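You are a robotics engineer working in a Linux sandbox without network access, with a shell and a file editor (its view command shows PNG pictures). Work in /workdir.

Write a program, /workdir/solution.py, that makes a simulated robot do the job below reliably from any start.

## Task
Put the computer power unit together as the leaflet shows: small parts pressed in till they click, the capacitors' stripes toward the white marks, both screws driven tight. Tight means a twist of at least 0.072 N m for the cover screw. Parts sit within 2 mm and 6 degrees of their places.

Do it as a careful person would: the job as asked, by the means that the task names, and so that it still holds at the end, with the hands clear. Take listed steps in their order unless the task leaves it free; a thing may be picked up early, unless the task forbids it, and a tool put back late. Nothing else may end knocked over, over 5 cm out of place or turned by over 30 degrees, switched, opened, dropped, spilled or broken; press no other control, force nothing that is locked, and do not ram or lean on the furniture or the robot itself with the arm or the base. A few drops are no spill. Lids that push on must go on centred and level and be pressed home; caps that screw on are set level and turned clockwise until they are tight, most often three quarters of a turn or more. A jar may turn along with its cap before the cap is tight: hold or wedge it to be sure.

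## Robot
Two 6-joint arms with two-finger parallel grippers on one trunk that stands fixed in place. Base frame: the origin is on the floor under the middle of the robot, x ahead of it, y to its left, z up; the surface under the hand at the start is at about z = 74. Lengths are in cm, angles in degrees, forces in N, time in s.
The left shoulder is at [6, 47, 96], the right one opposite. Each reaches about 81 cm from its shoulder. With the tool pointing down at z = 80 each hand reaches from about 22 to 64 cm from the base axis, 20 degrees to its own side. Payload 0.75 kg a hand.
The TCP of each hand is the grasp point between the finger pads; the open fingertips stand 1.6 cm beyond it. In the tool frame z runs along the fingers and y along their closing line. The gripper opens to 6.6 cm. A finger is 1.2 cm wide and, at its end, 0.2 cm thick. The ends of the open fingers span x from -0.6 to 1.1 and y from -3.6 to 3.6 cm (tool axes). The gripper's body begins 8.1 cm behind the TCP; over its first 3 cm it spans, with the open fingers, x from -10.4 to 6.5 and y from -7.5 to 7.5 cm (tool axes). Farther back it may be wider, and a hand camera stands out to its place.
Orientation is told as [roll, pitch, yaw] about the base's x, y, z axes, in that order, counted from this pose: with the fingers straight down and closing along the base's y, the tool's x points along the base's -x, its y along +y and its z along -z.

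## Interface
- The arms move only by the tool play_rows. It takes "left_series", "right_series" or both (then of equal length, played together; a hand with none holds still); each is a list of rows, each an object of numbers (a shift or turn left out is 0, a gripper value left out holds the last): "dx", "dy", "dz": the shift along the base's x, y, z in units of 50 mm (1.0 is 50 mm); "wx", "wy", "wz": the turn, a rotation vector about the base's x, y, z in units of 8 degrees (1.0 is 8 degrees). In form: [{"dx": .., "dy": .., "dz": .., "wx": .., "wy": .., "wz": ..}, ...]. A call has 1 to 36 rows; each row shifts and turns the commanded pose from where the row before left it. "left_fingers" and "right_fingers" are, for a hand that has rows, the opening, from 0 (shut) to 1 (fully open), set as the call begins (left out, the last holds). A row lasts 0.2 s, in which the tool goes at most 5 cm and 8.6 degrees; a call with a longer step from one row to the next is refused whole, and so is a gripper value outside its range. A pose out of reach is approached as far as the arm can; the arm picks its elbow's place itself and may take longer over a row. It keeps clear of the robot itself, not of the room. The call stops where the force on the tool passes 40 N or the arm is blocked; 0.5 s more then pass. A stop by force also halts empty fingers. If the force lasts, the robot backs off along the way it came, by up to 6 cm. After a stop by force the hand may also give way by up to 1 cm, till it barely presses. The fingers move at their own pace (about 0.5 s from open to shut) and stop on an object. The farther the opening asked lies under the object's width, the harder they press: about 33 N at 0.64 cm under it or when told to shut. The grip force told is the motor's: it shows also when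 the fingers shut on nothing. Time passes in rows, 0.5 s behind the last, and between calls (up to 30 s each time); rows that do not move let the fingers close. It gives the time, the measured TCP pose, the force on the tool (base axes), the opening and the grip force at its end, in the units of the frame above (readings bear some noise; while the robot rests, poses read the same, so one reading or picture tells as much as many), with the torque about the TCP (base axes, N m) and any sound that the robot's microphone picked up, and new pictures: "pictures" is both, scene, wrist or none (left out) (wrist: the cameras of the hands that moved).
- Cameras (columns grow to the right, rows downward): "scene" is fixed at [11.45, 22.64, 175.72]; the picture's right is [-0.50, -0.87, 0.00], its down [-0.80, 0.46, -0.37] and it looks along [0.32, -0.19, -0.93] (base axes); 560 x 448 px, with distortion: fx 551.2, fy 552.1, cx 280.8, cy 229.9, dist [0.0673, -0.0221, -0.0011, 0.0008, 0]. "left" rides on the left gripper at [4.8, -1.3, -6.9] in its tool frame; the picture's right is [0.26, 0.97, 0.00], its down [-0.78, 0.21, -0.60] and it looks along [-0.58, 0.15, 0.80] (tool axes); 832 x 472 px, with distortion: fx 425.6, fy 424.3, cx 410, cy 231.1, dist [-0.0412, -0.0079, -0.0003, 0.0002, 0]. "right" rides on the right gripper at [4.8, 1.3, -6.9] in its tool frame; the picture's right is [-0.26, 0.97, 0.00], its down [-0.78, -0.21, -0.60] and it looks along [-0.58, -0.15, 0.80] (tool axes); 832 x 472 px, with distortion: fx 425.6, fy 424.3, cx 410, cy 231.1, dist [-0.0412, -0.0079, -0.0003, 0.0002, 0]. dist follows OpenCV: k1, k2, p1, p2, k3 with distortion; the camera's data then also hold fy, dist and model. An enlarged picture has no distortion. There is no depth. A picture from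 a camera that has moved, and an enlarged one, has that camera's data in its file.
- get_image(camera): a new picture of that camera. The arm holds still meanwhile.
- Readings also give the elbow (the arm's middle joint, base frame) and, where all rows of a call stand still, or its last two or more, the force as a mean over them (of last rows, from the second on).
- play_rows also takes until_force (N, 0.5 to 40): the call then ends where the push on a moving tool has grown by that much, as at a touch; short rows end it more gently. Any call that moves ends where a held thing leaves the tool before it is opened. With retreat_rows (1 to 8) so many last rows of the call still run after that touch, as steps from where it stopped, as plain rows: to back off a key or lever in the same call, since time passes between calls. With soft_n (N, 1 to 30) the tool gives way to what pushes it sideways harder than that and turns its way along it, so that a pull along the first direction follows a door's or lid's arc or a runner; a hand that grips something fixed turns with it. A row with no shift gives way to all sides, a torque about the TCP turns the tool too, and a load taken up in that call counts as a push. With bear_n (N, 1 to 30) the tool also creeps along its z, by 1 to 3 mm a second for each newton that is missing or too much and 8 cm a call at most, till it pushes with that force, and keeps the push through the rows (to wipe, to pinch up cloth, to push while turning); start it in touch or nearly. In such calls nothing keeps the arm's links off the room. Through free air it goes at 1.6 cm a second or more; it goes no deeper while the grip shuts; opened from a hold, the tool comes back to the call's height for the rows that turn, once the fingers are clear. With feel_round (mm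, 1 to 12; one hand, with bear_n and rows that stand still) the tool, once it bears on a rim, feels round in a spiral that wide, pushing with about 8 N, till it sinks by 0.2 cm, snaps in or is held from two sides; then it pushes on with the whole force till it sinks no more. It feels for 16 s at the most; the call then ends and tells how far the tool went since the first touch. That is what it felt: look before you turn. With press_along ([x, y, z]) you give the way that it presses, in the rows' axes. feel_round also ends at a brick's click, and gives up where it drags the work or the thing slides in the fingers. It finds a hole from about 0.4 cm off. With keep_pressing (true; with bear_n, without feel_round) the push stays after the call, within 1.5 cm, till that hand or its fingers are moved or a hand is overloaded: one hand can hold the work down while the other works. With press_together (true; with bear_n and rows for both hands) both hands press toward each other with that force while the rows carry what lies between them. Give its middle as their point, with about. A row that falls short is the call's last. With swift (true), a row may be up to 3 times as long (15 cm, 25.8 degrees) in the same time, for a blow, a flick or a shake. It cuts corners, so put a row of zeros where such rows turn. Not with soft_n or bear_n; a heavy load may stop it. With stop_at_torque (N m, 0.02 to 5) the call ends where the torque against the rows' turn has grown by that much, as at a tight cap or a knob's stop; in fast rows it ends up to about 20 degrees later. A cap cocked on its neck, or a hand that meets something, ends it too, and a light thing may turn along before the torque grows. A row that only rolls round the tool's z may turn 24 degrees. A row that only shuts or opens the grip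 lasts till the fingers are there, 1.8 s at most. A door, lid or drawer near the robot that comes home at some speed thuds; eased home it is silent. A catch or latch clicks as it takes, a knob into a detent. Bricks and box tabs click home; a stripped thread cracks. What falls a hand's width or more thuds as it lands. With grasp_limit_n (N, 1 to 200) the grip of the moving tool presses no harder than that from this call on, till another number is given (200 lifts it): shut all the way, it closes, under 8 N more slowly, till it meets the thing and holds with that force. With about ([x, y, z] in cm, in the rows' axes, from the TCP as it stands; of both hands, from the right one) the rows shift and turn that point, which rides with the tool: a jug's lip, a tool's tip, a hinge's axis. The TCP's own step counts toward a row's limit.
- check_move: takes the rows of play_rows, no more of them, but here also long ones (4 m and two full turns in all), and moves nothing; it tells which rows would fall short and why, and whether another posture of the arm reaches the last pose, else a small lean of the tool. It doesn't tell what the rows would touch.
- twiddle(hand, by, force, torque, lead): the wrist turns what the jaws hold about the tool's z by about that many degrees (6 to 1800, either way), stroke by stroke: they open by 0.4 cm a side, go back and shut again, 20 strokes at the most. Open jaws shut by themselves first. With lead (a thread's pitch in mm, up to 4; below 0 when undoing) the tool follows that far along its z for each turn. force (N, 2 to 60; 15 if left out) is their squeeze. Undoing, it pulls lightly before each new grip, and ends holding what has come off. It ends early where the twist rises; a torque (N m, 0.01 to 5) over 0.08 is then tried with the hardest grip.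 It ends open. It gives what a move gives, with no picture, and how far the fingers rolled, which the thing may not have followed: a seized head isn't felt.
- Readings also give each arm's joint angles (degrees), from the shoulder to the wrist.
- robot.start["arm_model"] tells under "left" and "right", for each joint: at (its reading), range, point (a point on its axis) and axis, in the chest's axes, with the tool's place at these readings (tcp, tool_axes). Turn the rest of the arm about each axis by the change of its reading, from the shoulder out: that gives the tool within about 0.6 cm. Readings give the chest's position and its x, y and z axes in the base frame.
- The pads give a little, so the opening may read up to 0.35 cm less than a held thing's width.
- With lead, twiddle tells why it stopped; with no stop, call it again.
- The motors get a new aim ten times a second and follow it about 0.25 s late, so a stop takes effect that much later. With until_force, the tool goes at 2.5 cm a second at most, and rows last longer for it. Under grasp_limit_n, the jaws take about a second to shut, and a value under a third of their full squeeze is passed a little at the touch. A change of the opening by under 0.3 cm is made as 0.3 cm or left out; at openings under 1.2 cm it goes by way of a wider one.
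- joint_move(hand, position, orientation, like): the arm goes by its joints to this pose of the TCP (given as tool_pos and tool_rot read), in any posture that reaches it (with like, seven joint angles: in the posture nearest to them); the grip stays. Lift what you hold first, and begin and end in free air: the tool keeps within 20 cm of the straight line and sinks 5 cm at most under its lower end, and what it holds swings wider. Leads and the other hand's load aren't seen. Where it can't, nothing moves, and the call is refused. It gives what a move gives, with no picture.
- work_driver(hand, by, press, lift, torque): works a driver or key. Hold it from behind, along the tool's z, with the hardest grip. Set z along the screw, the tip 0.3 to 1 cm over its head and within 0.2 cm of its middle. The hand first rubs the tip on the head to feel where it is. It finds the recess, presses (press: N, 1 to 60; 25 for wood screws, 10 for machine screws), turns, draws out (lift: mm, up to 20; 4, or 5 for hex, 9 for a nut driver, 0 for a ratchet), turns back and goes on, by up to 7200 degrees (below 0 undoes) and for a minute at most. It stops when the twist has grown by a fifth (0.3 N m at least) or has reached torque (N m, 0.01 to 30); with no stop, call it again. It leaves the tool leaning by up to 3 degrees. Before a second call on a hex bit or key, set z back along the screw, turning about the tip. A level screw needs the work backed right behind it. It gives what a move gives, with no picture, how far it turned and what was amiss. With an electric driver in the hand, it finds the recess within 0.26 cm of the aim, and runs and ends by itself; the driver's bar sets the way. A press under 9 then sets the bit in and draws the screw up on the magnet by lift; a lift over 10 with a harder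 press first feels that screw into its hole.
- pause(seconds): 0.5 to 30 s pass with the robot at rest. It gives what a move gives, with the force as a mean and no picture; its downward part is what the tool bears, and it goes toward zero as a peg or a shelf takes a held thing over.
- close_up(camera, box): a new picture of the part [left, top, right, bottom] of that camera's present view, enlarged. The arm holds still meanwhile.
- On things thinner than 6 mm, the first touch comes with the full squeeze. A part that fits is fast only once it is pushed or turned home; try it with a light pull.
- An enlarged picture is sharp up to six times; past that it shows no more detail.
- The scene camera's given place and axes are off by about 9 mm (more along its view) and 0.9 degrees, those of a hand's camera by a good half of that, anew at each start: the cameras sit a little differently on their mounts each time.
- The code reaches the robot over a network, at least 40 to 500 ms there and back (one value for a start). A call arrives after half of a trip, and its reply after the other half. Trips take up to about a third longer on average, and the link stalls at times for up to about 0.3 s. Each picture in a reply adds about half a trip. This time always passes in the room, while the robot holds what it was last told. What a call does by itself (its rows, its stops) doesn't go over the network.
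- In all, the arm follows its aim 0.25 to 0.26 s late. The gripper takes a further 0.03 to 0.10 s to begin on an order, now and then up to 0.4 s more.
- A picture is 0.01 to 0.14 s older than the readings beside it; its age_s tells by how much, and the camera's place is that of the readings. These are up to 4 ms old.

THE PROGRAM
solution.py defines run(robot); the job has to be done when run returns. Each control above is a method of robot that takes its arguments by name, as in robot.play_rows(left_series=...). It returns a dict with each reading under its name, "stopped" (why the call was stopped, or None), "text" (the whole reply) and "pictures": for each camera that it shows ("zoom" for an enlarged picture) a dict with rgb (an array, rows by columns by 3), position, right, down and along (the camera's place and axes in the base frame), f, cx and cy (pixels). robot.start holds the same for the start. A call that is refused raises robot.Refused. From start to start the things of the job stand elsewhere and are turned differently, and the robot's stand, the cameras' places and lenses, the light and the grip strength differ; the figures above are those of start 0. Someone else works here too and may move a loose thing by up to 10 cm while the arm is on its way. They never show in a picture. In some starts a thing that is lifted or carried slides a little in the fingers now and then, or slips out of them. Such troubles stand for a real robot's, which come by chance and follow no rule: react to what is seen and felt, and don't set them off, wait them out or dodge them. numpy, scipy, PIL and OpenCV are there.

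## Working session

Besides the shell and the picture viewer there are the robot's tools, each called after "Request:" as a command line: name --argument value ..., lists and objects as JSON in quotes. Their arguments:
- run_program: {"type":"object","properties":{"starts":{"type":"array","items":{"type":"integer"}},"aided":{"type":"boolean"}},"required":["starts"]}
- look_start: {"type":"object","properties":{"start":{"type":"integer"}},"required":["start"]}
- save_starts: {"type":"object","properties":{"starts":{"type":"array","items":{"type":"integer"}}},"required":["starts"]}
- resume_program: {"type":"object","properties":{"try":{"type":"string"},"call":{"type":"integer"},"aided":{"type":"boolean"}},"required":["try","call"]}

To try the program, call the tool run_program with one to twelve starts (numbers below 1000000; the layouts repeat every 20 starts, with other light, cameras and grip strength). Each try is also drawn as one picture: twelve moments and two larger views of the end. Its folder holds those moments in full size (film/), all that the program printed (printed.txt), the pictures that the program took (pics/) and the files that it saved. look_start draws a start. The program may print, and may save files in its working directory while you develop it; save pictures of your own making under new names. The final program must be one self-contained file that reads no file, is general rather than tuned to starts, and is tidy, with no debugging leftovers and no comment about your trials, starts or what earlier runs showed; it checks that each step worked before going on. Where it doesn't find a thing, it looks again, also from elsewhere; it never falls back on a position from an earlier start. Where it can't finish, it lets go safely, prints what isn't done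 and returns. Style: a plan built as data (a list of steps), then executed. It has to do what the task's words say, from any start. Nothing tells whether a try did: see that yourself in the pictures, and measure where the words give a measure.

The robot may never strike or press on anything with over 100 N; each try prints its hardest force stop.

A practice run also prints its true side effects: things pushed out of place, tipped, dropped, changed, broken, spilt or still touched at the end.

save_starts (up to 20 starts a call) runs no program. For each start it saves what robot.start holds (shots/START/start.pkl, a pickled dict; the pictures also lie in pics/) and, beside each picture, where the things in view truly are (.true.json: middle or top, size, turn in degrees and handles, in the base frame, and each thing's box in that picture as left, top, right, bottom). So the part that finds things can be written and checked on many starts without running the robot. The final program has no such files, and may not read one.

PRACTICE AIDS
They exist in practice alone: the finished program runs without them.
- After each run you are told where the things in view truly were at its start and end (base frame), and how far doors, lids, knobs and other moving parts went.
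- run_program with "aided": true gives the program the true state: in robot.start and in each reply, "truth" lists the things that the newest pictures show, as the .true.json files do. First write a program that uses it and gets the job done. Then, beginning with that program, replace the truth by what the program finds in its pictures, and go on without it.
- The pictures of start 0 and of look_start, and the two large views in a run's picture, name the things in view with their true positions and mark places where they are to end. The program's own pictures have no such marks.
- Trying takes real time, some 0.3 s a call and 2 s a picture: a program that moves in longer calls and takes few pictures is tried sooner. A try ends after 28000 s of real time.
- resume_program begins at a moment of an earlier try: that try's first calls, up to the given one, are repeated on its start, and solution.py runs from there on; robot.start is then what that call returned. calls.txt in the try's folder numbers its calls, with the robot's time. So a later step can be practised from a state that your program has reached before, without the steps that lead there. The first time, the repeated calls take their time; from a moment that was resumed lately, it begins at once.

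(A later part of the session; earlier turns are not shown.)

```bash
cd /workdir && cat dev/ed.py && cat src/g_scene.py src/f_terrain.py
```

```text
def sub(f,a,b,n=1):
    f='/workdir/'+('' if '/' in f else 'src/')+f; s=open(f).read(); assert s.count(a)>=1,(f,a); open(f,'w').write(s.replace(a,b) if n==0 else s.replace(a,b,n))
def between(f,a,b,new):
    f='/workdir/'+('' if '/' in f else 'src/')+f; s=open(f).read(); i=s.index(a); j=s.index(b,i) if b else len(s); open(f,'w').write(s[:i]+new+s[j:])
# ---------------------------------------------------------------- what is where

MESHES = {name: Mesh(solids) for name, solids in dict(
    bench=bench_solids(), case=case_solids(), board=board_solids(), fuse=fuse_solids(), choke=choke_solids(),
    card=card_solids(), capacitor=capacitor_solids(), fan=fan_solids(), cover=cover_solids(), screw=screw_solids(),
    driver=driver_solids(), finger=finger_solids(), finger2=mirrored(finger_solids()), knuckle=knuckle_solids(),
    knuckle2=mirrored(knuckle_solids())).items()}
LEAFLET = Mesh([solid for k in range(27) for solid in box((0.5 * k, 23), (-34, 34), (TABLE_LEVEL, k - 1), 'white')])
TRUNK = Mesh(box((-5, 17.2), (-62, 62), (70, 83.5), 'black'))
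UNSEEN = Mesh(box((-15, 15), (-38, 42), (0, 9.3), 'black'))
ELBOW_ROOM = Mesh(post(0, 0, 8.0, (-8, 8), 'black'))
BENCH_HEIGHT = 75.2
TALL_PARTS = {'board', 'fan', 'cover'}

# Where the kit's holders keep their parts, and how closely.
HELD_READY = {
    'case': (pose((1, 0, 0)), (0.06, 0.06, 0.01, 0.05, 0.05, 0.5)),
    'board': (pose((6, 17.1, 1.36)), (0.1, 0.1, 0.03, 0.3, 0.3, 1)),
    'fuse': (pose((-11.5, 17, 1.1)), (0.03, 0.05, 0.03, 1, 0.1, 1)),
    'card': (pose((-11.5, 26.5, 0.3)), (0.08, 0.05, 0.03, 1, 3, 2)),
    'driver': (pose((*DRIVER_STAND, 0)), (0.3, 0.3, 0.1, 3, 3, 0.1)),
}
LEAST_DOUBT = spread_of(0.01, 0.01, 0.01, 0.1, 0.1, 0.1)


def kind_of(name):
    return name.split()[0]


def finger_bodies(frame, opening, blind):
    return [Body(MESHES[name + suffix], frame, pose(sign * opening / 2 * Y), blind or name == 'knuckle')
            for name in ('finger', 'knuckle') for suffix, sign in (('', 1), ('2', -1))]


def locate_bench(views):
    """The pose of the work board in the base frame: the oblong that covers the most brown."""
    xs, ys = np.arange(-10, 110, 0.5), np.arange(-70, 80, 0.5)
    ground = np.stack(np.broadcast_arrays(xs[:, None], ys, BENCH_HEIGHT), -1)
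    votes = np.zeros(ground.shape[:2], np.float32)
    for view in views:
        lit, hues = view.tones[..., 0] > 3.45, view.tones[..., 1:]
        hues = hues - np.median(hues[lit & (hues[..., 0] < np.median(hues[lit][:, 0]))], 0)
        brown = np.square((hues - (0.42, 0.04)) / (0.13, 0.05)).sum(-1) < 2.4
        pixels = view.project({'base': np.eye(4)}, ground)
        votes += look_up(np.float32(brown - 0.5 * (lit & (hues[..., 0] < 0.2))), pixels) * view.holds(pixels)
    around = corners(*[np.arange(-45, 45.1, 0.5)] * 2, [0]).reshape(181, 181, 3)
    best = []
    for yaw in range(-12, 13, 2):
        outside = (np.abs(around @ turn(yaw * Z)[:, :2]) - (15, 38)).max(-1)
        shape = np.float32(2.0 * (outside < 0) - (outside < 4))
        _, score, _, (column, row) = cv2.minMaxLoc(cv2.filter2D(votes, -1, shape, borderType=cv2.BORDER_CONSTANT))
        best.append((score, xs[row], ys[column], yaw))
    _, x, y, yaw = max(best)
    return pose((x, y, BENCH_HEIGHT), turn(yaw * Z))


class Scene:
    """Beliefs about the parts, kept true by the pictures of the hand cameras."""

    def __init__(self, robot):
        self.robot = robot
        self.arms = {side: Arm(robot, side) for side in SIDES}
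        self.beliefs = {name: Belief(name, 'world', place, spread_of(*doubt)) for name, (place, doubt) in HELD_READY.items()}
        self.taken_from = {name: place for name, (place, _) in HELD_READY.items()}
        self.last_seen, self.dropped, self.hold = {}, set(), None

    def pose_of(self, name):
        if name in self.beliefs:
            return self.pose_of(self.beliefs[name].parent) @ self.beliefs[name].mean
        return self.arms[name].tool() if name in self.arms else np.eye(4)

    def poses(self):
        return {name: self.pose_of(name) for name in ['world', *self.arms, *self.beliefs]}

    def bodies(self, without=()):
        return [Body(MESHES['bench'], 'world')] + [
            Body(MESHES[kind_of(name)], name) for name in self.beliefs if name not in without]

    def put(self, name, parent, place, doubt):
        """Believe that a part lies at this place in the world and from now on rides on parent."""
        self.beliefs[name] = Belief(name, parent, inverse(self.pose_of(parent)) @ place, spread_of(*doubt))

    def forget(self, name):
        self.last_seen[name] = self.pose_of(name)
        del self.beliefs[name]

    def lose_track(self, name):
        """Forget a part that may have gone astray, so that it is searched for."""
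        if not is_big(kind_of(name)) or self.beliefs[name].parent == 'world' and name != 'driver':
            self.forget(name)

    def loosen(self, name, spread):
        """Allow that a part has shifted since it was last seen."""
        self.beliefs[name] = self.beliefs[name]._replace(spread=self.beliefs[name].spread + spread)

    def terrain(self, arm, without=(), added=()):
        held = [name for name, belief in self.beliefs.items() if belief.parent in self.arms]
        things = [(body.mesh, self.pose_of(body.frame)) for body in self.bodies([*held, *without])]
        leaflet_foot = max(16.5, *[carry(place, mesh.points)[:, 0].max() + 0.8 for mesh, place in things])
        things += [(LEAFLET, pose(leaflet_foot * X)), (TRUNK, arm.ends()[0])]
        things += [(UNSEEN, np.eye(4))] * bool(TALL_PARTS - set(self.beliefs))
        other = self.arms.get(self.beliefs['driver'].parent, arm)
        if other is not arm and 'driver' not in without:
            things += [(ELBOW_ROOM, pose(point)) for point in other.spine()]
        return Terrain([*things, *added])

    def view(self, arm, around=None):
        """A new picture from a hand's camera, enlarged to take in some points if they are given."""
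        if around is None:
            picture = self.robot.get_image(camera=arm.side)['pictures'][arm.side]
        else:
            picture = self.robot.close_up(camera=arm.side, box=self.zoom_box(arm, around))['pictures']['zoom']
        arm.crept(arm.locate, camera_pose(picture) @ inverse(arm.told_mount))
        fingers = [body for hand in self.arms.values() for body in finger_bodies(hand.side, hand.gape(), True)]
        return View(picture, arm.side, arm.mount, fingers)

    def zoom_box(self, arm, points):
        wide = self.robot.start['pictures'][arm.side]
        size = np.array(wide['rgb'].shape[1::-1])
        local = carry(inverse(arm.tool() @ arm.mount), points)
        pixels = wide['f'] * local[:, :2] / np.maximum(local[:, 2:], 2.0) + (wide['cx'], wide['cy'])
        low, high = np.clip(pixels.min(0), 0, size), np.clip(pixels.max(0), 0, size)
        half = size / 2 * np.clip(((high - low) / size).max(), 0.25, 1.0)
        middle = np.clip((low + high) / 2, half, size - half)
        return [int(value) for value in (*(middle - half), *(middle + half))]

    def fit(self, arm, views):
        return Fit(views, self.bodies(), self.poses(), [arm.belief(), *self.beliefs.values()])

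    def adopt(self, arm, fit):
        arm.learn(fit.belief(arm.side))
        for name, old in self.beliefs.items():
            new = fit.belief(name, old.parent)
            self.beliefs[name] = new._replace(spread=new.spread + LEAST_DOUBT * (np.diag(new.spread) < 0.98 * np.diag(old.spread)))

    def look(self, arm, around=None, wide=True, focus=None, enough=0.55):
        """Bring the beliefs in line with new pictures: a wide one, and one enlarged around some points.

        The part in focus is searched for more widely unless a large enough share of its edges is found.
        """
        views = [self.view(arm)] if wide else []
        if around is not None:
            views.append(self.view(arm, around))
        fit, doubt = self.fit(arm, views), arm.belief().spread
        if np.trace(doubt[:3, :3]) > 0.3**2:
            fit.search(arm.side, doubt, (8, 4))
        fit.refine(10, 6, 4)
        if not self.registered(fit):
            fit = self.fit(arm, views).search(arm.side, 9 * doubt, (8, 4)).refine(10, 6, 4)
        if focus and fit.support(focus)[0] < enough:
            axes = both(fit.poses[self.beliefs[focus].parent])
            slack = 16 * axes @ self.beliefs[focus].spread @ axes.T
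            again = Fit(views, fit.bodies, fit.poses, fit.beliefs).search(focus, slack, (12, 6)).refine(8, 5, 4)
            fit = again if again.support(focus)[0] > max(fit.support(focus)[0] + 0.1, 0.4) else fit
        if self.registered(fit):
            self.adopt(arm, fit)
        return fit

    @staticmethod
    def registered(fit):
        share, count = fit.support('world', *fit.riders('case'))
        return share > 0.5 or count < 40

    def outline_of(self, name, margin=0.0, place=None):
        """The corners of a box around a part."""
        points = MESHES[kind_of(name)].points
        return carry(self.pose_of(name) if place is None else place, corners(*zip(points.min(0) - margin, points.max(0) + margin)))

    def calibrate_camera(self, arm):
        """Find where a camera sits on its hand from how the fingers show; returns a view with open fingers."""
        views = []
        for opening in (1.2, 2.6, 4.4, FULL_OPENING):
            arm.set_opening(opening)
            picture = self.robot.get_image(camera=arm.side)['pictures'][arm.side]
            views.append(View(picture, 'camera', np.eye(4), finger_bodies('hand', arm.opening, False)))
        belief = Belief('camera', 'hand', arm.mount, spread_of(0.5, 0.5, 0.5, 0.5, 0.5, 0.5))
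        fit = Fit(views, [], {'hand': np.eye(4), 'camera': arm.mount}, [belief])
        fit.search('camera', belief.spread, (12, 6)).refine(20, 10, 6, 4)
        if fit.support()[0] < 0.6:
            raise Trouble(f'the {arm.side} camera does not show its fingers clearly')
        arm.mount = fit.poses['camera']
        return picture

    def register(self, arm, picture):
        """Find the work board in an arm's first picture, and with it the arm's place in the world."""
        own = View(picture, 'base', arm.reading @ arm.mount)
        fixed = self.robot.get_image(camera='scene')['pictures']['scene']
        fixed = View(fixed, 'base', camera_pose(fixed))
        stands = [other.ends()[0] for other in self.arms.values() if other.errors.any()]
        stands += [inverse(locate_bench(views)) for views in ([own], [own, fixed], [fixed])]
        view, tries = View(picture, arm.side, arm.mount, finger_bodies(arm.side, arm.opening, True)), []
        for arm.stand in stands:
            fit = self.fit(arm, [view]).search(arm.side, arm.belief().spread, (16, 8, 4)).refine(12, 8, 5, 4)
            tries.append((fit.support()[0] * (fit.support()[1] > 150), arm.stand, fit))
            if tries[-1][0] > 0.7:
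                break
        support, arm.stand, fit = max(tries, key=lambda entry: entry[0])
        if support < 0.58:
            raise Trouble(f'the {arm.side} camera does not show the work board')
        self.adopt(arm, fit)
        return fit
# ---------------------------------------------------------------- keeping clear

MARGINS = np.array([0.1, 0.2, 0.4, 0.8, 1.5, 2.5, 4.5])
TABLE_LEVEL = -1.2


def lattice(xs, ys, zs, spacing):
    """Points on the faces of a box."""
    axes = [np.linspace(a, b, int(math.ceil((b - a) / spacing)) + 1) for a, b in (xs, ys, zs)]
    points = corners(*axes)
    return points[((points == points.min(0)) | (points == points.max(0))).any(1)]


def finger_outline():
    """Points on the finger of the +y side, with the grade of margin that each needs."""
    points = []
    for z in (1.6, 1.25, 0.9, 0.45, 0.0, -0.6, -1.2, -2.0, -2.8, -3.6):
        part = (1.6 - z) / 5.2
        for x in np.linspace(-0.2 - 1.8 * part, 0.8 + 1.2 * part, 3 + int(3 * part)):
            points += [(x, y, z, 0 if z > -0.1 else 1) for y in (0.5 * part, 0.16 + 2.25 * part)]
    knuckle = lattice((-2.8, 2.8), (0.55, 3.2), (-7.0, -4.5), 1.4)
    return np.vstack([points, np.c_[knuckle, np.full(len(knuckle), 2)]])


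FINGER = finger_outline()
PALM = np.vstack([np.c_[points, np.full(len(points), grade)] for points, grade in (
    (lattice((-3.1, 3.1), (-7.5, 7.5), (-9.6, -7.2), 1.6), 3),
    (lattice((3.1, 6.5), (-2.6, 2.6), (-9.6, -6.9), 1.8), 3),
    (lattice((-2.1, 2.1), (-2.1, 2.1), (-2.3, 0), 1.5) @ turn(-25 * Y) + (-8.25, 0, -10.4), 3),
    (lattice((-3.0, 3.0), (-3.0, 3.0), (-22.0, -10.0), 3.0), 4))])


def hand_outline(opening):
    finger = FINGER + (0, opening / 2, 0, 0)
    return np.vstack([finger, finger * (1, -1, 1, 1), PALM])


def surface_points(mesh, count):
    """Points strewn evenly over a mesh, the face of each, and the area that each stands for."""
    a, b, c = (mesh.points[mesh.faces[:, k]] for k in range(3))
    areas = np.cumsum(np.linalg.norm(np.cross(b - a, c - a), axis=1) / 2)
    face = np.searchsorted(areas, (np.arange(count) + 0.5) / count * areas[-1])
    u, v = np.sqrt(np.arange(count) * 0.7549 % 1)[:, None], (np.arange(count) * 0.5698 % 1)[:, None]
    return a[face] * (1 - u) + b[face] * u * (1 - v) + c[face] * u * v, face, areas[-1] / count


class Terrain:
    """How high things stand over each spot. What clears it may also rise straight up."""

    CELL, CORNER, SHAPE = 0.1, np.array([-40.0, -60.0]), (800, 1200)

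    def __init__(self, things):
        heights = np.full(self.SHAPE, TABLE_LEVEL, np.float32)
        tops = np.vstack([carry(place, mesh.points)[mesh.faces[mesh.normals @ place[2, :3] > -0.01]]
                          for mesh, place in things])
        outlines = np.rint((tops[..., 1::-1] - self.CORNER[::-1]) / self.CELL * 16).astype(np.int32)
        levels = tops[..., 2].max(1)
        for k in np.argsort(levels):
            cv2.fillConvexPoly(heights, outlines[k], float(levels[k]), shift=4)
        self.heights, self.grown = heights, np.empty((len(MARGINS), *self.SHAPE), np.float32)
        reached = 0
        for grade, margin in enumerate(MARGINS):
            for reached in range(reached + 1, round(margin / self.CELL) + 1):
                shape = cv2.MORPH_CROSS if reached % 2 else cv2.MORPH_RECT
                heights = cv2.dilate(heights, cv2.getStructuringElement(shape, (3, 3)))
            self.grown[grade] = heights + 0.8 * margin

    def cells(self, points):
        cells = np.clip((points[..., :2] - self.CORNER) / self.CELL + 0.5, 0, np.subtract(self.SHAPE, 1)).astype(int)
        return cells[..., 0], cells[..., 1]

    def room(self, points, grades):
        """How far each point lies over the terrain grown by the margin of its grade."""
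        return points[..., 2] - self.grown[(np.clip(grades, 0, len(MARGINS) - 1), *self.cells(points))]

    def clearance(self, tools, outline, extra=0):
        """The least room of an outline, for each of a stack of poses."""
        points = outline[:, :3] @ np.swapaxes(tools[:, :3, :3], 1, 2) + tools[:, None, :3, 3]
        return self.room(points, outline[:, 3].astype(int) + extra).min(1)

    def forearm_clearance(self, arm, joints):
        swing, upper = np.radians(arm.kinematics.sense * joints[:, 0]), np.radians(joints[:, 1] + UPPER_ARM_BEND)
        lower = np.radians(joints[:, 1] + joints[:, 2])
        along = np.linspace(0.3, 1.0, 6) * FOREARM
        out = UPPER_ARM * np.sin(upper)[:, None] + np.sin(lower)[:, None] * along
        up = UPPER_ARM * np.cos(upper)[:, None] + np.cos(lower)[:, None] * along
        points = np.stack([out * np.cos(swing)[:, None], out * np.sin(swing)[:, None], up - 2.0], -1)
        return self.room(carry(arm.ends()[0], points + arm.kinematics.shoulder), 6).min(1)

    def in_sight(self, eyes, target):
        """Whether the target can be seen from each of these places."""
        rays = eyes - target
        steps = np.arange(1.0, 20.0, 0.2)[:, None, None] * rays / np.linalg.norm(rays, axis=1, keepdims=True) + target
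        return (steps[..., 2] > self.heights[self.cells(steps)]).all(0)


def strain(joints):
    """How awkward postures are; infinite where the arm cannot hold them or steer well."""
    with np.errstate(invalid='ignore'):
        slack = np.minimum(joints - JOINT_LOW, JOINT_HIGH - joints).min(-1)
        stretch = joints[..., 2] - UPPER_ARM_BEND
        usable = (slack > 3) & (stretch > 14) & (joints[..., 4] > 12)
        cost = (np.maximum(35 - stretch, 0) / 20)**2 + (np.maximum(30 - joints[..., 4], 0) / 18)**2
        cost += (np.maximum(15 - slack, 0) / 12)**2 + (joints[..., 3] / 150)**2
    return np.where(usable, cost, np.inf)


def eased(count):
    return (1 - np.cos(np.linspace(0, np.pi, count + 1)[1:])) / 2


def straight(arm, start, end, pace=1.0):
    """Joint angles along the straight line between two poses, a row apart."""
    step = gap(start, end)
    count = int(1.6 * max(norm(step[:3]) / pace, norm(step[3:]) / (3 * pace))) + 1
    return arm.joints_for(np.array([nudged(start, step * part) for part in eased(count)]))


def arch(start, end, rise):
    """Joint angles from one posture to another, with the shoulder raised on the way."""
    count = int(1.6 * max(np.abs((end - start) * (2.2, 2.2, 1.5, 1, 1, 0.7)).max() / 9, rise / 3)) + 2
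    parts = eased(count)
    path = start + parts[:, None] * (end - start)
    lift = rise * 2 * np.sqrt(parts * (1 - parts))
    path[:, 1] -= lift
    path[:, 4] = np.clip(path[:, 4] + lift * np.cos(np.radians(path[:, 3])), 5, JOINT_HIGH[4] - 3)
    return path


def way_to(arm, goal, terrain, outline):
    """Joint angles that lead to a pose: straight up, over everything, and straight down.

    Where the arm does not reach high enough for that, the hand leans as it rises.
    """
    def stairs(tool, margin, lean):
        lifts = np.array([0.0, 1.5, 3.0, 5.0, 7.0, 9.0, 12.0, 15.0, 18.0, 22.0])
        across = np.cross(Z, unit(tool[:3, 3] - carry(arm.ends()[0], arm.kinematics.shoulder)))
        tools = np.array([nudged(tool, lift * np.r_[Z, lean * across]) for lift in lifts])
        joints = arm.joints_for(tools)
        fine = (joints[:, 2] > UPPER_ARM_BEND + 12) & (joints > JOINT_LOW).all(1) & (joints < JOINT_HIGH).all(1)
        fine = (fine | (lifts == 0)) & np.isfinite(joints).all(1) & (terrain.clearance(tools, outline, margin) > 0)
        steps = list(zip(lifts[fine], tools[fine], joints[fine]))
        return steps[:3] + steps[:2:-3]

    start = arm.tool()
    for leans, (near, far) in itertools.product([(0, 0), (-0.7, 0), (0, -0.7)], [(2, 3), (2, 2), (1, 2), (1, 1), (0, 1), (0, 0)]):
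        choices = [(up[0] + down[0] + 0.7 * rise, up, down, rise) for up in stairs(start, near, leans[0])
                   for down in stairs(goal, near, leans[1]) for rise in (0, 4, 8, 13, 19, 27)]
        for _, up, down, rise in sorted(choices, key=lambda choice: choice[0]):
            path = arch(up[2], down[2], rise)
            dense = np.linspace(np.vstack([up[2], path[:-1]]), path, 3, endpoint=False).reshape(-1, 6)
            tools = np.array([arm.tool(joints) for joints in dense])
            away = np.minimum(*[np.linalg.norm(tools[:, :3, 3] - end[1][:3, 3], axis=1) for end in (up, down)]) > 4
            if (terrain.clearance(tools, outline, near).min() > -0.1 and terrain.forearm_clearance(arm, dense).min() > 0
                    and (terrain.clearance(tools, outline, far)[away] > 0).all()):
                return [*(straight(arm, start, up[1]) if up[0] else ()), *path,
                        *(straight(arm, down[1], goal) if down[0] else ())]
    return None
```

```bash
cd /workdir && cat src/h_search.py src/e_arm.py
```

```text
# ---------------------------------------------------------------- finding loose parts


def lying(kind, rotation):
    """The pose in which a part rests on the bench, turned like this, with its middle over the origin."""
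    points, middle = MESHES[kind].points @ rotation.T, rotation @ MESHES[kind].middle
    return pose((-middle[0], -middle[1], -points[:, 2].min()), rotation)


UPRIGHT = np.eye(3)
END_FOR_END = pose((0, 0, 4.0), turn(180 * X))
LETTERING = (-13.0, 0.8, 8.5)
# The paint that gives each loose part away, and the ways in which it can rest.
LOOSE = {
    'cover': ('slate', [lying('cover', UPRIGHT)]),
    'fan': ('black', [lying('fan', UPRIGHT)]),
    'capacitor': ('blue', [lying('capacitor', turn(-90 * Y)), lying('capacitor', UPRIGHT)]),
    'choke': ('copper', [lying('choke', turn(94 * X)), lying('choke', UPRIGHT)]),
    'screw': ('zinc', [lying('screw', turn(80 * X))]),
    'board': ('ochre', [lying('board', UPRIGHT)]),
    'fuse': ('ivory', [lying('fuse', UPRIGHT)]),
    'card': ('green', [lying('card', turn(-90 * Y))]),
}
TONE_WIDTHS = {'brown': (0.4, 0.1, 0.04), 'copper': (0.45, 0.35, 0.16), 'blue': (0.45, 0.25, 0.09),
               'orange': (0.6, 0.3, 0.12), 'ochre': (0.6, 0.35, 0.15), 'black': (0.5, 0.11, 0.04), 'slate': (0.55, 0.11, 0.04)}
Sighting = namedtuple('Sighting', 'match area support edges belief')


def is_big(kind):
    return MESHES[kind].radius > 4


def past_edge(points):
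    """How far outside the work board some points lie."""
    return (np.abs(points[..., :2]) - (15, 38)).max(-1)


def on_floor(points):
    """The spots under some points, on the work board or on the table beside it."""
    return points * (1, 1, 0) + np.multiply.outer(past_edge(points) > 0.3, TABLE_LEVEL * Z)


def has_paint(indices, *paints):
    return np.isin(indices, [list(PAINTS).index(paint) for paint in paints])


def widened(mask, size):
    return cv2.dilate(mask.astype(np.uint8), np.ones((size, size), np.uint8)) > 0


class Evidence:
    """How much better than the bare bench or table each paint explains the pixels of a view."""

    def __init__(self, drawing, poses):
        self.drawing, self.view, self.poses, self.maps = drawing, drawing.view, poses, {}
        ground = self.view.on_level(poses, np.indices(drawing.paint.shape)[::-1].transpose(1, 2, 0), 0.0)
        beyond = past_edge(ground)
        bench, brown = has_paint(drawing.paint, 'brown', 'line'), tones(PAINTS['brown'][:3])
        table = has_paint(drawing.paint, 'table') & (beyond < 18) & (ground[..., 0] > -15)
        self.bare = ~widened(~(bench | table), 5) & ~widened(drawing.hidden, 15)
        reddish = np.abs(self.view.tones[..., 1] - 0.43) < 0.24
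        self.tones = self.view.tones + brown - self.usual(self.view.tones, bench & reddish, brown + 0.2 * X)
        grey = self.usual(self.tones, table & (beyond < 5) & (self.tones[..., 0] > brown[0]), tones((175, 175, 170)))
        self.ground = np.where(bench, self.likelihood('brown'), self.likeness(grey, (0.25, 0.1, 0.04)))
        printed = (np.abs(ground[..., 0] - LETTERING[0]) < LETTERING[1]) & (np.abs(ground[..., 1]) < LETTERING[2])
        self.weights = np.float32(self.bare * np.where(printed, 0.4, 1.0))

    def among_things(self):
        """Let the things that are known count as ground too, where they look as drawn but for shading and shadows."""
        drawing, free = self.drawing, self.bare
        self.bare, drawn = ~widened(drawing.hidden, 15), tones(drawing.image())
        for paint in np.unique(drawing.paint):
            drawn[drawing.paint == paint] += self.usual(self.tones - drawn, drawing.paint == paint, 0.0)
        per_cm = self.view.f / np.percentile(drawing.depth[self.bare], 20)
        shading = np.uint8(np.clip(128 + 100 * (self.tones - drawn), 0, 255))
        drawn += (cv2.medianBlur(shading, 1 + 2 * min(int(1.2 * per_cm), 100)) - np.float32(128)) / 100
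        drawn[..., 0] = np.clip(self.tones[..., 0], drawn[..., 0] - 0.25, drawn[..., 0])
        plain = self.likeness(drawn, (0.1, 0.06, 0.04))
        for operation, size in ((cv2.MORPH_OPEN, 0.12), (cv2.MORPH_CLOSE, 0.25)):
            plain = cv2.morphologyEx(plain, operation, cv2.getStructuringElement(cv2.MORPH_ELLIPSE, (1 + 2 * int(size / 2 * per_cm),) * 2))
        self.ground = np.where(free, self.ground, plain + 1.5 * (plain > -1))
        self.weights, self.maps = np.where(free, self.weights, np.float32(0.8 * self.bare)), {}
        return self

    def usual(self, image, region, default):
        values = image[region & self.bare][::7]
        return np.median(values, 0) if len(values) > 70 else default

    def likeness(self, tone, widths):
        misses = (self.tones - tone) / np.float32(widths)
        return np.log(np.exp(-0.5 * np.einsum('ijk,ijk->ij', misses, misses)) + 0.03)

    def likelihood(self, paint):
        return self.likeness(tones(PAINTS[paint][:3]), TONE_WIDTHS.get(paint, (0.7, 0.13, 0.05)))

    def of(self, paint):
        """From -1, where a pixel is surely bare, to 1, where it surely has this paint."""
        if paint not in self.maps:
            self.maps[paint] = np.float32(np.clip((self.likelihood(paint) - self.ground) / 2.5, -1, 1) * self.weights)
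        return self.maps[paint]

    def hot_spots(self, kind, rest, count, margin):
        """Places on the bench or in a margin round it where a part's main paint shows, in patches rather than in thin lines."""
        mesh = MESHES[kind]
        height = carry(rest, mesh.middle)[2] * (1.2 if is_big(kind) else 1.0)
        xs, ys = np.arange(-16, 15 + margin, 0.1), np.arange(-38 - margin, 38 + margin, 0.1)
        ground = on_floor(corners(xs, ys, [0]).reshape(len(xs), -1, 3)) + height * Z
        pixels = self.view.project(self.poses, ground)
        seen = np.maximum(look_up(self.of(LOOSE[kind][0]), pixels), -0.2) * self.view.holds(pixels)
        patches = cv2.morphologyEx(seen, cv2.MORPH_OPEN, cv2.getStructuringElement(cv2.MORPH_ELLIPSE, (5, 5)))
        heat = cv2.GaussianBlur(0.3 * seen + 0.7 * patches, (0, 0), 3.4 * mesh.radius)
        spots = []
        for _ in range(count):
            _, peak, _, (column, row) = cv2.minMaxLoc(heat)
            if peak > 0.08:
                spots.append(on_floor(ground[row, column]))
            cv2.circle(heat, (column, row), int(12 * mesh.radius), -1, -1)
        return spots

    def cover(self, kind, places):
        """For each of a stack of poses: how much of a part's outline has its paints, in square cm."""
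        mesh = MESHES[kind]
        points, face, area = surface_points(mesh, 260)
        local = inverse(self.view.camera(self.poses)) @ places
        turned = np.swapaxes(local[:, :3, :3], 1, 2)
        points = points @ turned + local[:, None, :3, 3]
        facing = -np.einsum('ijk,ijk->ij', mesh.normals[face] @ turned, points) / np.linalg.norm(points, axis=2)
        pixels = self.view.pixels(points)
        facing *= self.view.holds(pixels) & (points[..., 2] < look_up(np.float32(self.drawing.depth), pixels) + 0.3)
        total = np.zeros(len(places))
        for paint in np.unique(mesh.paint[face]):
            mine = mesh.paint[face] == paint
            seen = look_up(self.of(list(PAINTS)[paint]), pixels[:, mine])
            total += area * (seen * np.maximum(facing[:, mine], 0)).sum(1)
        return total

    def best_place(self, kind, rest, spot, yaws):
        """The pose near a spot in which a part best fills what shows there."""
        reach, yaws = 0.6 * MESHES[kind].radius, np.asarray(yaws, float)
        for sweep in (12.0, 4.0, 0.0):
            shifts = spot + corners(*[np.linspace(-reach, reach, 7)] * 2, [0])
            places = np.repeat([pose(rotation=turn(yaw * Z)) @ rest for yaw in yaws], len(shifts), 0)
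            places[:, :3, 3] += np.tile(shifts, (len(yaws), 1))
            scores = self.cover(kind, places)
            best = int(np.argmax(scores))
            spot, reach = shifts[best % len(shifts)], reach / 3
            yaws = yaws[best // len(shifts)] + np.linspace(-sweep, sweep, 7)
        return places[best]

    def best_landing(self, kind, places, terrain):
        """The pose in which a part best fills what shows, of many that are strewn about these on the terrain."""
        mesh, random = MESHES[kind], np.random.default_rng(0)
        points, spread = surface_points(mesh, 80)[0], np.array([2.5, 2.5, 0.5, 25, 25, 25])
        for shrink in ((1, 1, 1, 0.6, 0.6, 0.6), (0.2, 0.2, 0.5, 0.6, 0.6, 0.6), 0.12, 0.06):
            before = np.repeat(places, 2400 // len(places), 0)
            steps, strewn = random.normal(size=(len(before), 6)) * spread * shrink, before.copy()
            strewn[:, :3, :3] = Rotation.from_rotvec(steps[:, 3:], degrees=True).as_matrix() @ before[:, :3, :3]
            strewn[:, :3, 3] += steps[:, :3] + (before - strewn)[:, :3, :3] @ mesh.middle
            outlines = points @ np.swapaxes(strewn[:, :3, :3], 1, 2) + strewn[:, None, :3, 3]
            room = (outlines[..., 2] - terrain.heights[terrain.cells(outlines)]).min(1)
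            strewn[:, 2, 3] += np.clip(room, -0.5, 0) - room
            places = strewn[np.argsort(-self.cover(kind, strewn))[:30]]
        return places[0]


def agreement(fit, evidence, name):
    """How well a part's paints show inside its outline and stop there (up to 1), and its area in square cm."""
    def mean(values, region):
        return values[region].sum() / max(evidence.weights[region].sum(), 1)

    drawing = next(drawing for drawing in fit.drawings if drawing.view is evidence.view)
    mine = drawing.owner == [body.frame for body in drawing.bodies].index(name)
    if not mine.any():
        return 0.0, 0.0
    shown = sum(evidence.of(list(PAINTS)[paint]) * (drawing.paint == paint) for paint in np.unique(drawing.paint[mine]))
    inside, outside = (cv2.distanceTransform(np.uint8(mask), cv2.DIST_L2, 3) * drawing.depth[mine].mean() / drawing.view.f
                       for mask in (mine, ~mine))
    spill = mean(evidence.of(LOOSE[kind_of(name)][0]), (outside > 0.15) & (outside < 0.6))
    area = np.square(drawing.depth[mine & evidence.bare] / drawing.view.f).sum()
    return mean(shown, inside > 0.07) - max(spill + 0.45, 0), float(area)


def resting_doubt(kind):
    return (1, 1, 0.04, 0.3, 0.3, 8) if is_big(kind) else (0.3, 0.3, 0.06, 4, 4, 10)


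def evidence_in(scene, view, without=()):
    poses = scene.poses()
    return Evidence(Drawing(view, scene.bodies(without), poses), poses)


def sighting_near(evidence, others, name, place, doubt, searching):
    """Fit a part to the picture, beginning at a pose that may be off by some doubt."""
    belief = Belief(name, 'world', place, spread_of(*doubt))
    fit = Fit([evidence.view], others + [Body(MESHES[kind_of(name)], name)], {**evidence.poses, name: place}, [belief])
    if searching:
        fit.search(name, belief.spread, (8, 4), 600).refine(8)
    fit.refine(5, 3)
    return Sighting(*agreement(fit, evidence, name), *fit.support(name), fit.belief(name))


def sighting_on_bench(scene, evidence, name, rest, spot):
    """The best way in which a part may rest on the bench near a spot."""
    kind, others = kind_of(name), [body._replace(blind=body.frame != 'world') for body in scene.bodies([name])]
    places = [evidence.best_place(kind, rest, spot, yaws) for yaws in np.arange(0, 180 if kind == 'cover' else 360, 15).reshape(2, -1)]
    return max((sighting_near(evidence, others, name, place, resting_doubt(kind), is_big(kind)) for place in places), key=merit)


def merit(sighting):
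    return sighting.match * sighting.area * sighting.support


def plausible(sighting, kind, strict):
    """Whether a sighting is worth a closer look or, if strict, can be believed. Print on the bench is much like a screw."""
    area, match, support, edges = (0.45, 0.75 if kind == 'screw' else 0.58, 0.66, 24) if strict else (0.2, 0.4, 0.5, 6)
    return (sighting.area > area * MESHES[kind].radius**2 * (0.5 if is_big(kind) else 1.0) and sighting.match > match
            and sighting.support > support and sighting.edges > edges)


def spot_part(scene, arm, view, name):
    """Look for a missing part in a view, and confirm it enlarged; tells whether it was found."""
    kind, evidence = kind_of(name), evidence_in(scene, view)
    rests, margin = LOOSE[kind][1], 7.0 if name in scene.dropped else 1.5
    hunches = [sighting_on_bench(scene, evidence, name, rest, spot) for rest in rests
               for spot in evidence.hot_spots(kind, rest, 2 if is_big(kind) else 4, margin)]
    tried = []
    for hunch in sorted(hunches, key=merit, reverse=True):
        spot = on_floor(carry(hunch.belief.mean, MESHES[kind].middle))
        if not plausible(hunch, kind, False) or past_edge(spot) > margin + 0.5 or any(norm(spot - other) < 1.5 for other in tried):
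            continue
        tried.append(spot)
        close = evidence_in(scene, scene.view(arm, scene.outline_of(name, 2.0, hunch.belief.mean)))
        best = max((sighting_on_bench(scene, close, name, rest, spot) for rest in rests), key=merit)
        if plausible(best, kind, True):
            scene.beliefs[name] = best.belief._replace(spread=best.belief.spread + spread_of(0.15, 0.15, 0.02, 0.5, 0.5, 1))
            return True
    return False


def rolled_level(place):
    """The pose of a part that is round about its y axis, rolled so that its x axis lies level."""
    across = unit(np.cross(place[:3, 1], Z))
    return pose(place[:3, 3], np.c_[across, place[:3, 1], np.cross(across, place[:3, 1])])


def spot_fallen(scene, views, terrain, name):
    """Look in views from different sides for a part that has fallen, maybe onto other things; tells whether it was found."""
    kind, others, found = kind_of(name), scene.bodies(), []
    last = scene.last_seen[name]
    spot = carry(last, MESHES[kind].middle) * (1, 1, 0)
    falls = last[2, 3] - np.arange(0.5, min(last[2, 3], 6.0), 1.0) if is_big(kind) else []
    below = [shifted(last, -fall * Z) for fall in (0, *falls)]
    for view in views:
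        evidence = evidence_in(scene, view).among_things()
        starts = [(place, (0.6, 0.6, 0.4, 4, 4, 6)) for place in (scene.taken_from[name], *below)]
        for rest, yaws in itertools.product(LOOSE[kind][1] * (not is_big(kind)), np.arange(0, 360, 15).reshape(3, -1)):
            places = np.array([pose(spot, turn(yaw * Z)) @ rest for yaw in yaws])
            starts.append((evidence.best_landing(kind, places, terrain), (0.3, 0.3, 0.4, 12, 12, 12)))
        for place, doubt in starts:
            hunch = sighting_near(evidence, others, name, place, doubt, True)
            if hunch.match > 0.1 and hunch.support > 0.5:
                belief = hunch.belief._replace(spread=spread_of(*doubt))
                fit = Fit(views, others + [Body(MESHES[kind], name)], {**evidence.poses, name: belief.mean}, [belief])
                share, count = fit.search(name, hunch.belief.spread, (6,), 600).refine(8, 5, 3).support(name)
                found.append((share * count / (count + 5), fit.belief(name)))
    share, belief = max(found, key=lambda entry: entry[0], default=(0, None))
    if share > 0.55:
        place = rolled_level(belief.mean) if kind == 'fuse' else belief.mean
        scene.beliefs[name] = Belief(name, 'world', place, belief.spread + spread_of(0.08, 0.08, 0.08, 1, 1, 1))
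    return share > 0.55


def facing_shown(scene, view, name):
    """The pose of a fan or capacitor, turned round where its marks say so; None if no marked face is in sight."""
    place = scene.pose_of(name)
    eye = carry(inverse(place), view.camera(scene.poses())[:3, 3]) - MESHES[kind_of(name)].middle
    circle = np.array([turn(angle * Z) @ -X for angle in range(0, 360, 4)])

    def shades(points):
        pixels = view.project(scene.poses(), carry(place, points))
        return look_up(view.tones, pixels) if view.holds(pixels, 3).all() else None

    if kind_of(name) == 'fan':
        hub = shades(0.8 * circle @ turn(90 * X) + (0, math.copysign(1.3, eye[1]), 4.05))
        if hub is None or abs(unit(eye)[1]) < 0.35:
            return None
        return place if (np.median(hub[:, 1]) > 0.6) == (eye[1] > 0) else place @ pose(rotation=turn(180 * Z))
    if eye[2] < 0:
        place, eye = place @ END_FOR_END, eye * (1, -1, -1)
    rim, disc = shades(0.92 * circle + 4 * Z), shades(0.45 * circle + 4 * Z)
    if rim is None or unit(eye - 2 * Z)[2] < 0.35:
        return None
    pale = sum(np.roll(rim[:, 0] + 0.5 * rim[:, 1], k) for k in range(-5, 6)) / 11
    if pale.max() - np.median(pale) + np.median(disc[:, 1]) - np.median(rim[:, 1]) < 0.65:
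        return place @ END_FOR_END
    return place @ pose(rotation=turn(4 * np.argmax(pale) * Z))
# ---------------------------------------------------------------- arms

SIDES = {'left': 1, 'right': -1}
FULL_OPENING = 6.6
ROW_SHIFT, ROW_TURN = 5.0, 8.0
FRICTION_BAND = np.array([0.2, 0.58, 0.24, 0.06, 0.05, 0.15])
ROCKING = np.array([0, 0, 0, 0, 0, 1.2])
GRAVITY_SAG = np.array([0.0, -1.4, -0.2, 0.0, 0.0, 0.0])
STIFFNESS = np.array([0.75, 4.6, 4.0, 0.52, 0.85, 0.18])
WANDER = np.array([0.05, 0.05, 0.05, 0.2, 0.2, 0.2])


class Trouble(Exception):
    """A step went wrong; the text tells how."""


def camera_pose(picture):
    axes = np.c_[picture['right'], picture['down'], picture['along']]
    return pose(picture['position'], Rotation.from_matrix(axes).as_matrix())


def as_row(step):
    return dict(zip(('dx', 'dy', 'dz', 'wx', 'wy', 'wz'), (step / np.repeat([ROW_SHIFT, ROW_TURN], 3)).tolist()))


def rows_between(start, end):
    step = gap(start, end)
    count = int(max(norm(step[:3]) / ROW_SHIFT, norm(step[3:]) / ROW_TURN) / 0.95) + 1
    return [as_row(step / count)] * count


class Motors:
    """Drives an arm by its joint readings.

    A joint moves only once its command is ahead of it by its friction band. That
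    lead is tracked, and is added to each move in the way that the joint has to go.
    """

    def __init__(self, robot, side):
        self.robot, self.side = robot, side
        self.kinematics = Kinematics((6.0, 47.0 * SIDES[side], 96.0), -SIDES[side])
        self.lead, self.push, self.clicked = np.zeros(6), np.zeros(6), False
        self.read(robot.start)

    def read(self, reply):
        side = self.side
        rotation = Rotation.from_euler('xyz', reply[side + '_tool_rot'], degrees=True).as_matrix() @ DOWN
        self.reply = reply
        self.locate(pose(reply[side + '_tool_pos'], rotation))
        self.opening = reply[side + '_gripper_width']
        self.force = np.array(reply.get(side + '_mean force', reply[side + '_force']))
        self.clicked |= 'snap' in reply['text'] or 'click' in reply['text']

    def locate(self, reading):
        self.reading, self.joints = reading, self.kinematics.backward(reading)

    def crept(self, note, news):
        """Note where the arm is after it has stood still: its joints creep towards the command meanwhile."""
        command = self.joints + self.lead
        note(news)
        self.lead = command - self.joints

    def leverage(self, joints):
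        """How much each joint is loaded, against a hand that is 50 cm out."""
        return np.array([1, norm((self.kinematics.forward(joints)[:3, 3] - self.kinematics.shoulder)[:2]) / 50, 1, 1, 1, 1])

    def rows(self, commands):
        tools = [self.kinematics.forward(q + GRAVITY_SAG * self.leverage(q)) for q in [self.joints + self.lead, *commands]]
        return [row for start, end in zip(tools, tools[1:]) for row in rows_between(start, end)]

    def play(self, commands, fine=False, **options):
        """Lead the command through these joint angles; tells whether every row was played.

        The robot ignores steps under about a millimetre, so fine moves rock the hand a little as they go.
        """
        if not np.isfinite(commands).all():
            raise Trouble(f'the {self.side} hand cannot reach that far')
        if fine:
            commands = [q + ROCKING * (-1)**k for k, q in enumerate(commands + commands[-1:])] + commands[-1:]
        rows = self.rows(commands)
        for first in range(0, len(rows), 36):
            self.read(self.robot.play_rows(**{self.side + '_series': rows[first:first + 36]}, **options))
            if self.reply['stopped'] or 'out of reach' in self.reply['text']:
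                self.lead, self.push = np.zeros(6), np.zeros(6)
                return False
        self.lead = commands[-1] - self.joints
        return True

    def follow(self, path, touching=False, pushes=None, **options):
        """Move along these joint angles, with a further lead for each if it is to push; tells whether every row was played."""
        band = FRICTION_BAND * self.leverage(path[-1])
        lead, way, commands = self.lead - self.push, np.zeros(6), []
        last = turned = self.joints
        for joints in path:
            now = np.where(np.abs(joints - last) > 0.03, np.sign(joints - last), 0)
            turned = np.where(now * way < 0, last, turned)
            way, last = np.where(now, now, way), np.where(now, joints, last)
            lead = np.where(now, now * np.maximum(band, now * lead), lead)
            commands.append(joints + lead)
        pushes = np.zeros((len(commands), 6)) if pushes is None else pushes
        commands, self.push = list(commands + pushes), pushes[-1]
        if not self.play(commands + commands[-1:], **options):
            return False
        if not touching:
            self.lead = np.where((self.joints - turned) * way > 0.1, way * band, self.lead)
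        return True

    def ease(self):
        """Have the next move begin without the lead that has built up against something."""
        self.push = self.lead

    def set_opening(self, width, wait=3):
        fingers = {self.side + '_fingers': float(np.clip(width / FULL_OPENING, 0, 1))}
        self.play([self.joints + self.lead] * wait, **fingers)

    def gape(self):
        """The true gap between the fingers; the reading is less while they squeeze."""
        return self.opening + 0.15 * (self.reply[self.side + '_finger_force'] > 15)

    def may_reach(self, joints):
        """Whether the robot finds this posture clear of its own body."""
        tools = [self.kinematics.forward(q) for q in np.linspace(self.joints, joints, 8)]
        rows = [as_row(gap(start, end)) for start, end in zip(tools, tools[1:])]
        return "robot's body" not in self.robot.check_move(**{self.side + '_series': rows})['text']


class Arm(Motors):
    """An arm in the world's axes. A Kalman filter learns, from each look, where the hand truly is.

    Its state holds four errors of six numbers each: of the robot's stand, of the
    joint readings, of the hand on the wrist, and a small rest that wanders as the arm moves.
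    """

    def __init__(self, robot, side):
        self.errors, self.stand = np.zeros(24), np.eye(4)
        self.doubt = spread_of(1.5, 1.5, 1, 0.4, 0.4, 2, *[2.0] * 6, *[0.12] * 3, *[0.7] * 3, *WANDER)
        self.reading, self.failed_poses = None, []
        super().__init__(robot, side)
        self.mount = self.told_mount = inverse(self.reading) @ camera_pose(robot.start['pictures'][side])

    def locate(self, reading):
        before = self.reading
        super().locate(reading)
        if before is not None:
            kept = math.exp(-norm(gap(before, self.reading) / np.repeat([8.0, 25.0], 3)))
            fade = np.r_[np.ones(18), np.full(6, kept)]
            self.errors *= fade
            self.doubt *= np.outer(fade, fade)
            self.doubt[18:, 18:] += (1 - kept**2) * spread_of(*WANDER)

    def unsettle(self, slack):
        """Allow that the hand is this much farther off than usual, as it is in a new kind of posture."""
        self.doubt[18:, 18:] += spread_of(*[slack] * 3, *[1.5 * slack] * 3)

    def ends(self):
        stand, _, hand, wander = self.errors.reshape(4, 6)
        return nudged(np.eye(4), stand) @ self.stand, nudged(np.eye(4), hand + wander)

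    def tool(self, joints=None):
        stand, hand = self.ends()
        return stand @ self.kinematics.forward((self.joints if joints is None else joints) + self.errors[6:12]) @ hand

    def joints_for(self, tools):
        stand, hand = self.ends()
        return self.kinematics.backward(inverse(stand) @ tools @ inverse(hand)) - self.errors[6:12]

    def jacobian(self, joints=None):
        joints = self.joints if joints is None else joints
        return both(self.ends()[0]) @ self.kinematics.jacobian(joints + self.errors[6:12])

    def spine(self):
        """Points along the hand and the forearm."""
        tool, points, _ = self.kinematics.chain(self.joints + self.errors[6:12])
        return carry(self.ends()[0], np.linspace([tool[:3, 3], points[3]], points[[3, 2]], 4).reshape(-1, 3))

    def sensitivity(self):
        tool = self.tool()
        return np.hstack([lever(tool[:3, 3]), self.jacobian(), both(tool), both(tool)])

    def belief(self):
        rows = self.sensitivity()
        return Belief(self.side, 'world', self.tool(), rows @ self.doubt @ rows.T)

    def learn(self, belief):
        """Take over what a fit made of this arm's own belief."""
        rows, before = self.sensitivity(), self.belief().spread
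        gain = self.doubt @ rows.T @ np.linalg.inv(before)
        for _ in range(3):
            self.errors += gain @ gap(self.tool(), belief.mean)
        self.doubt -= gain @ (before - belief.spread) @ gain.T
```

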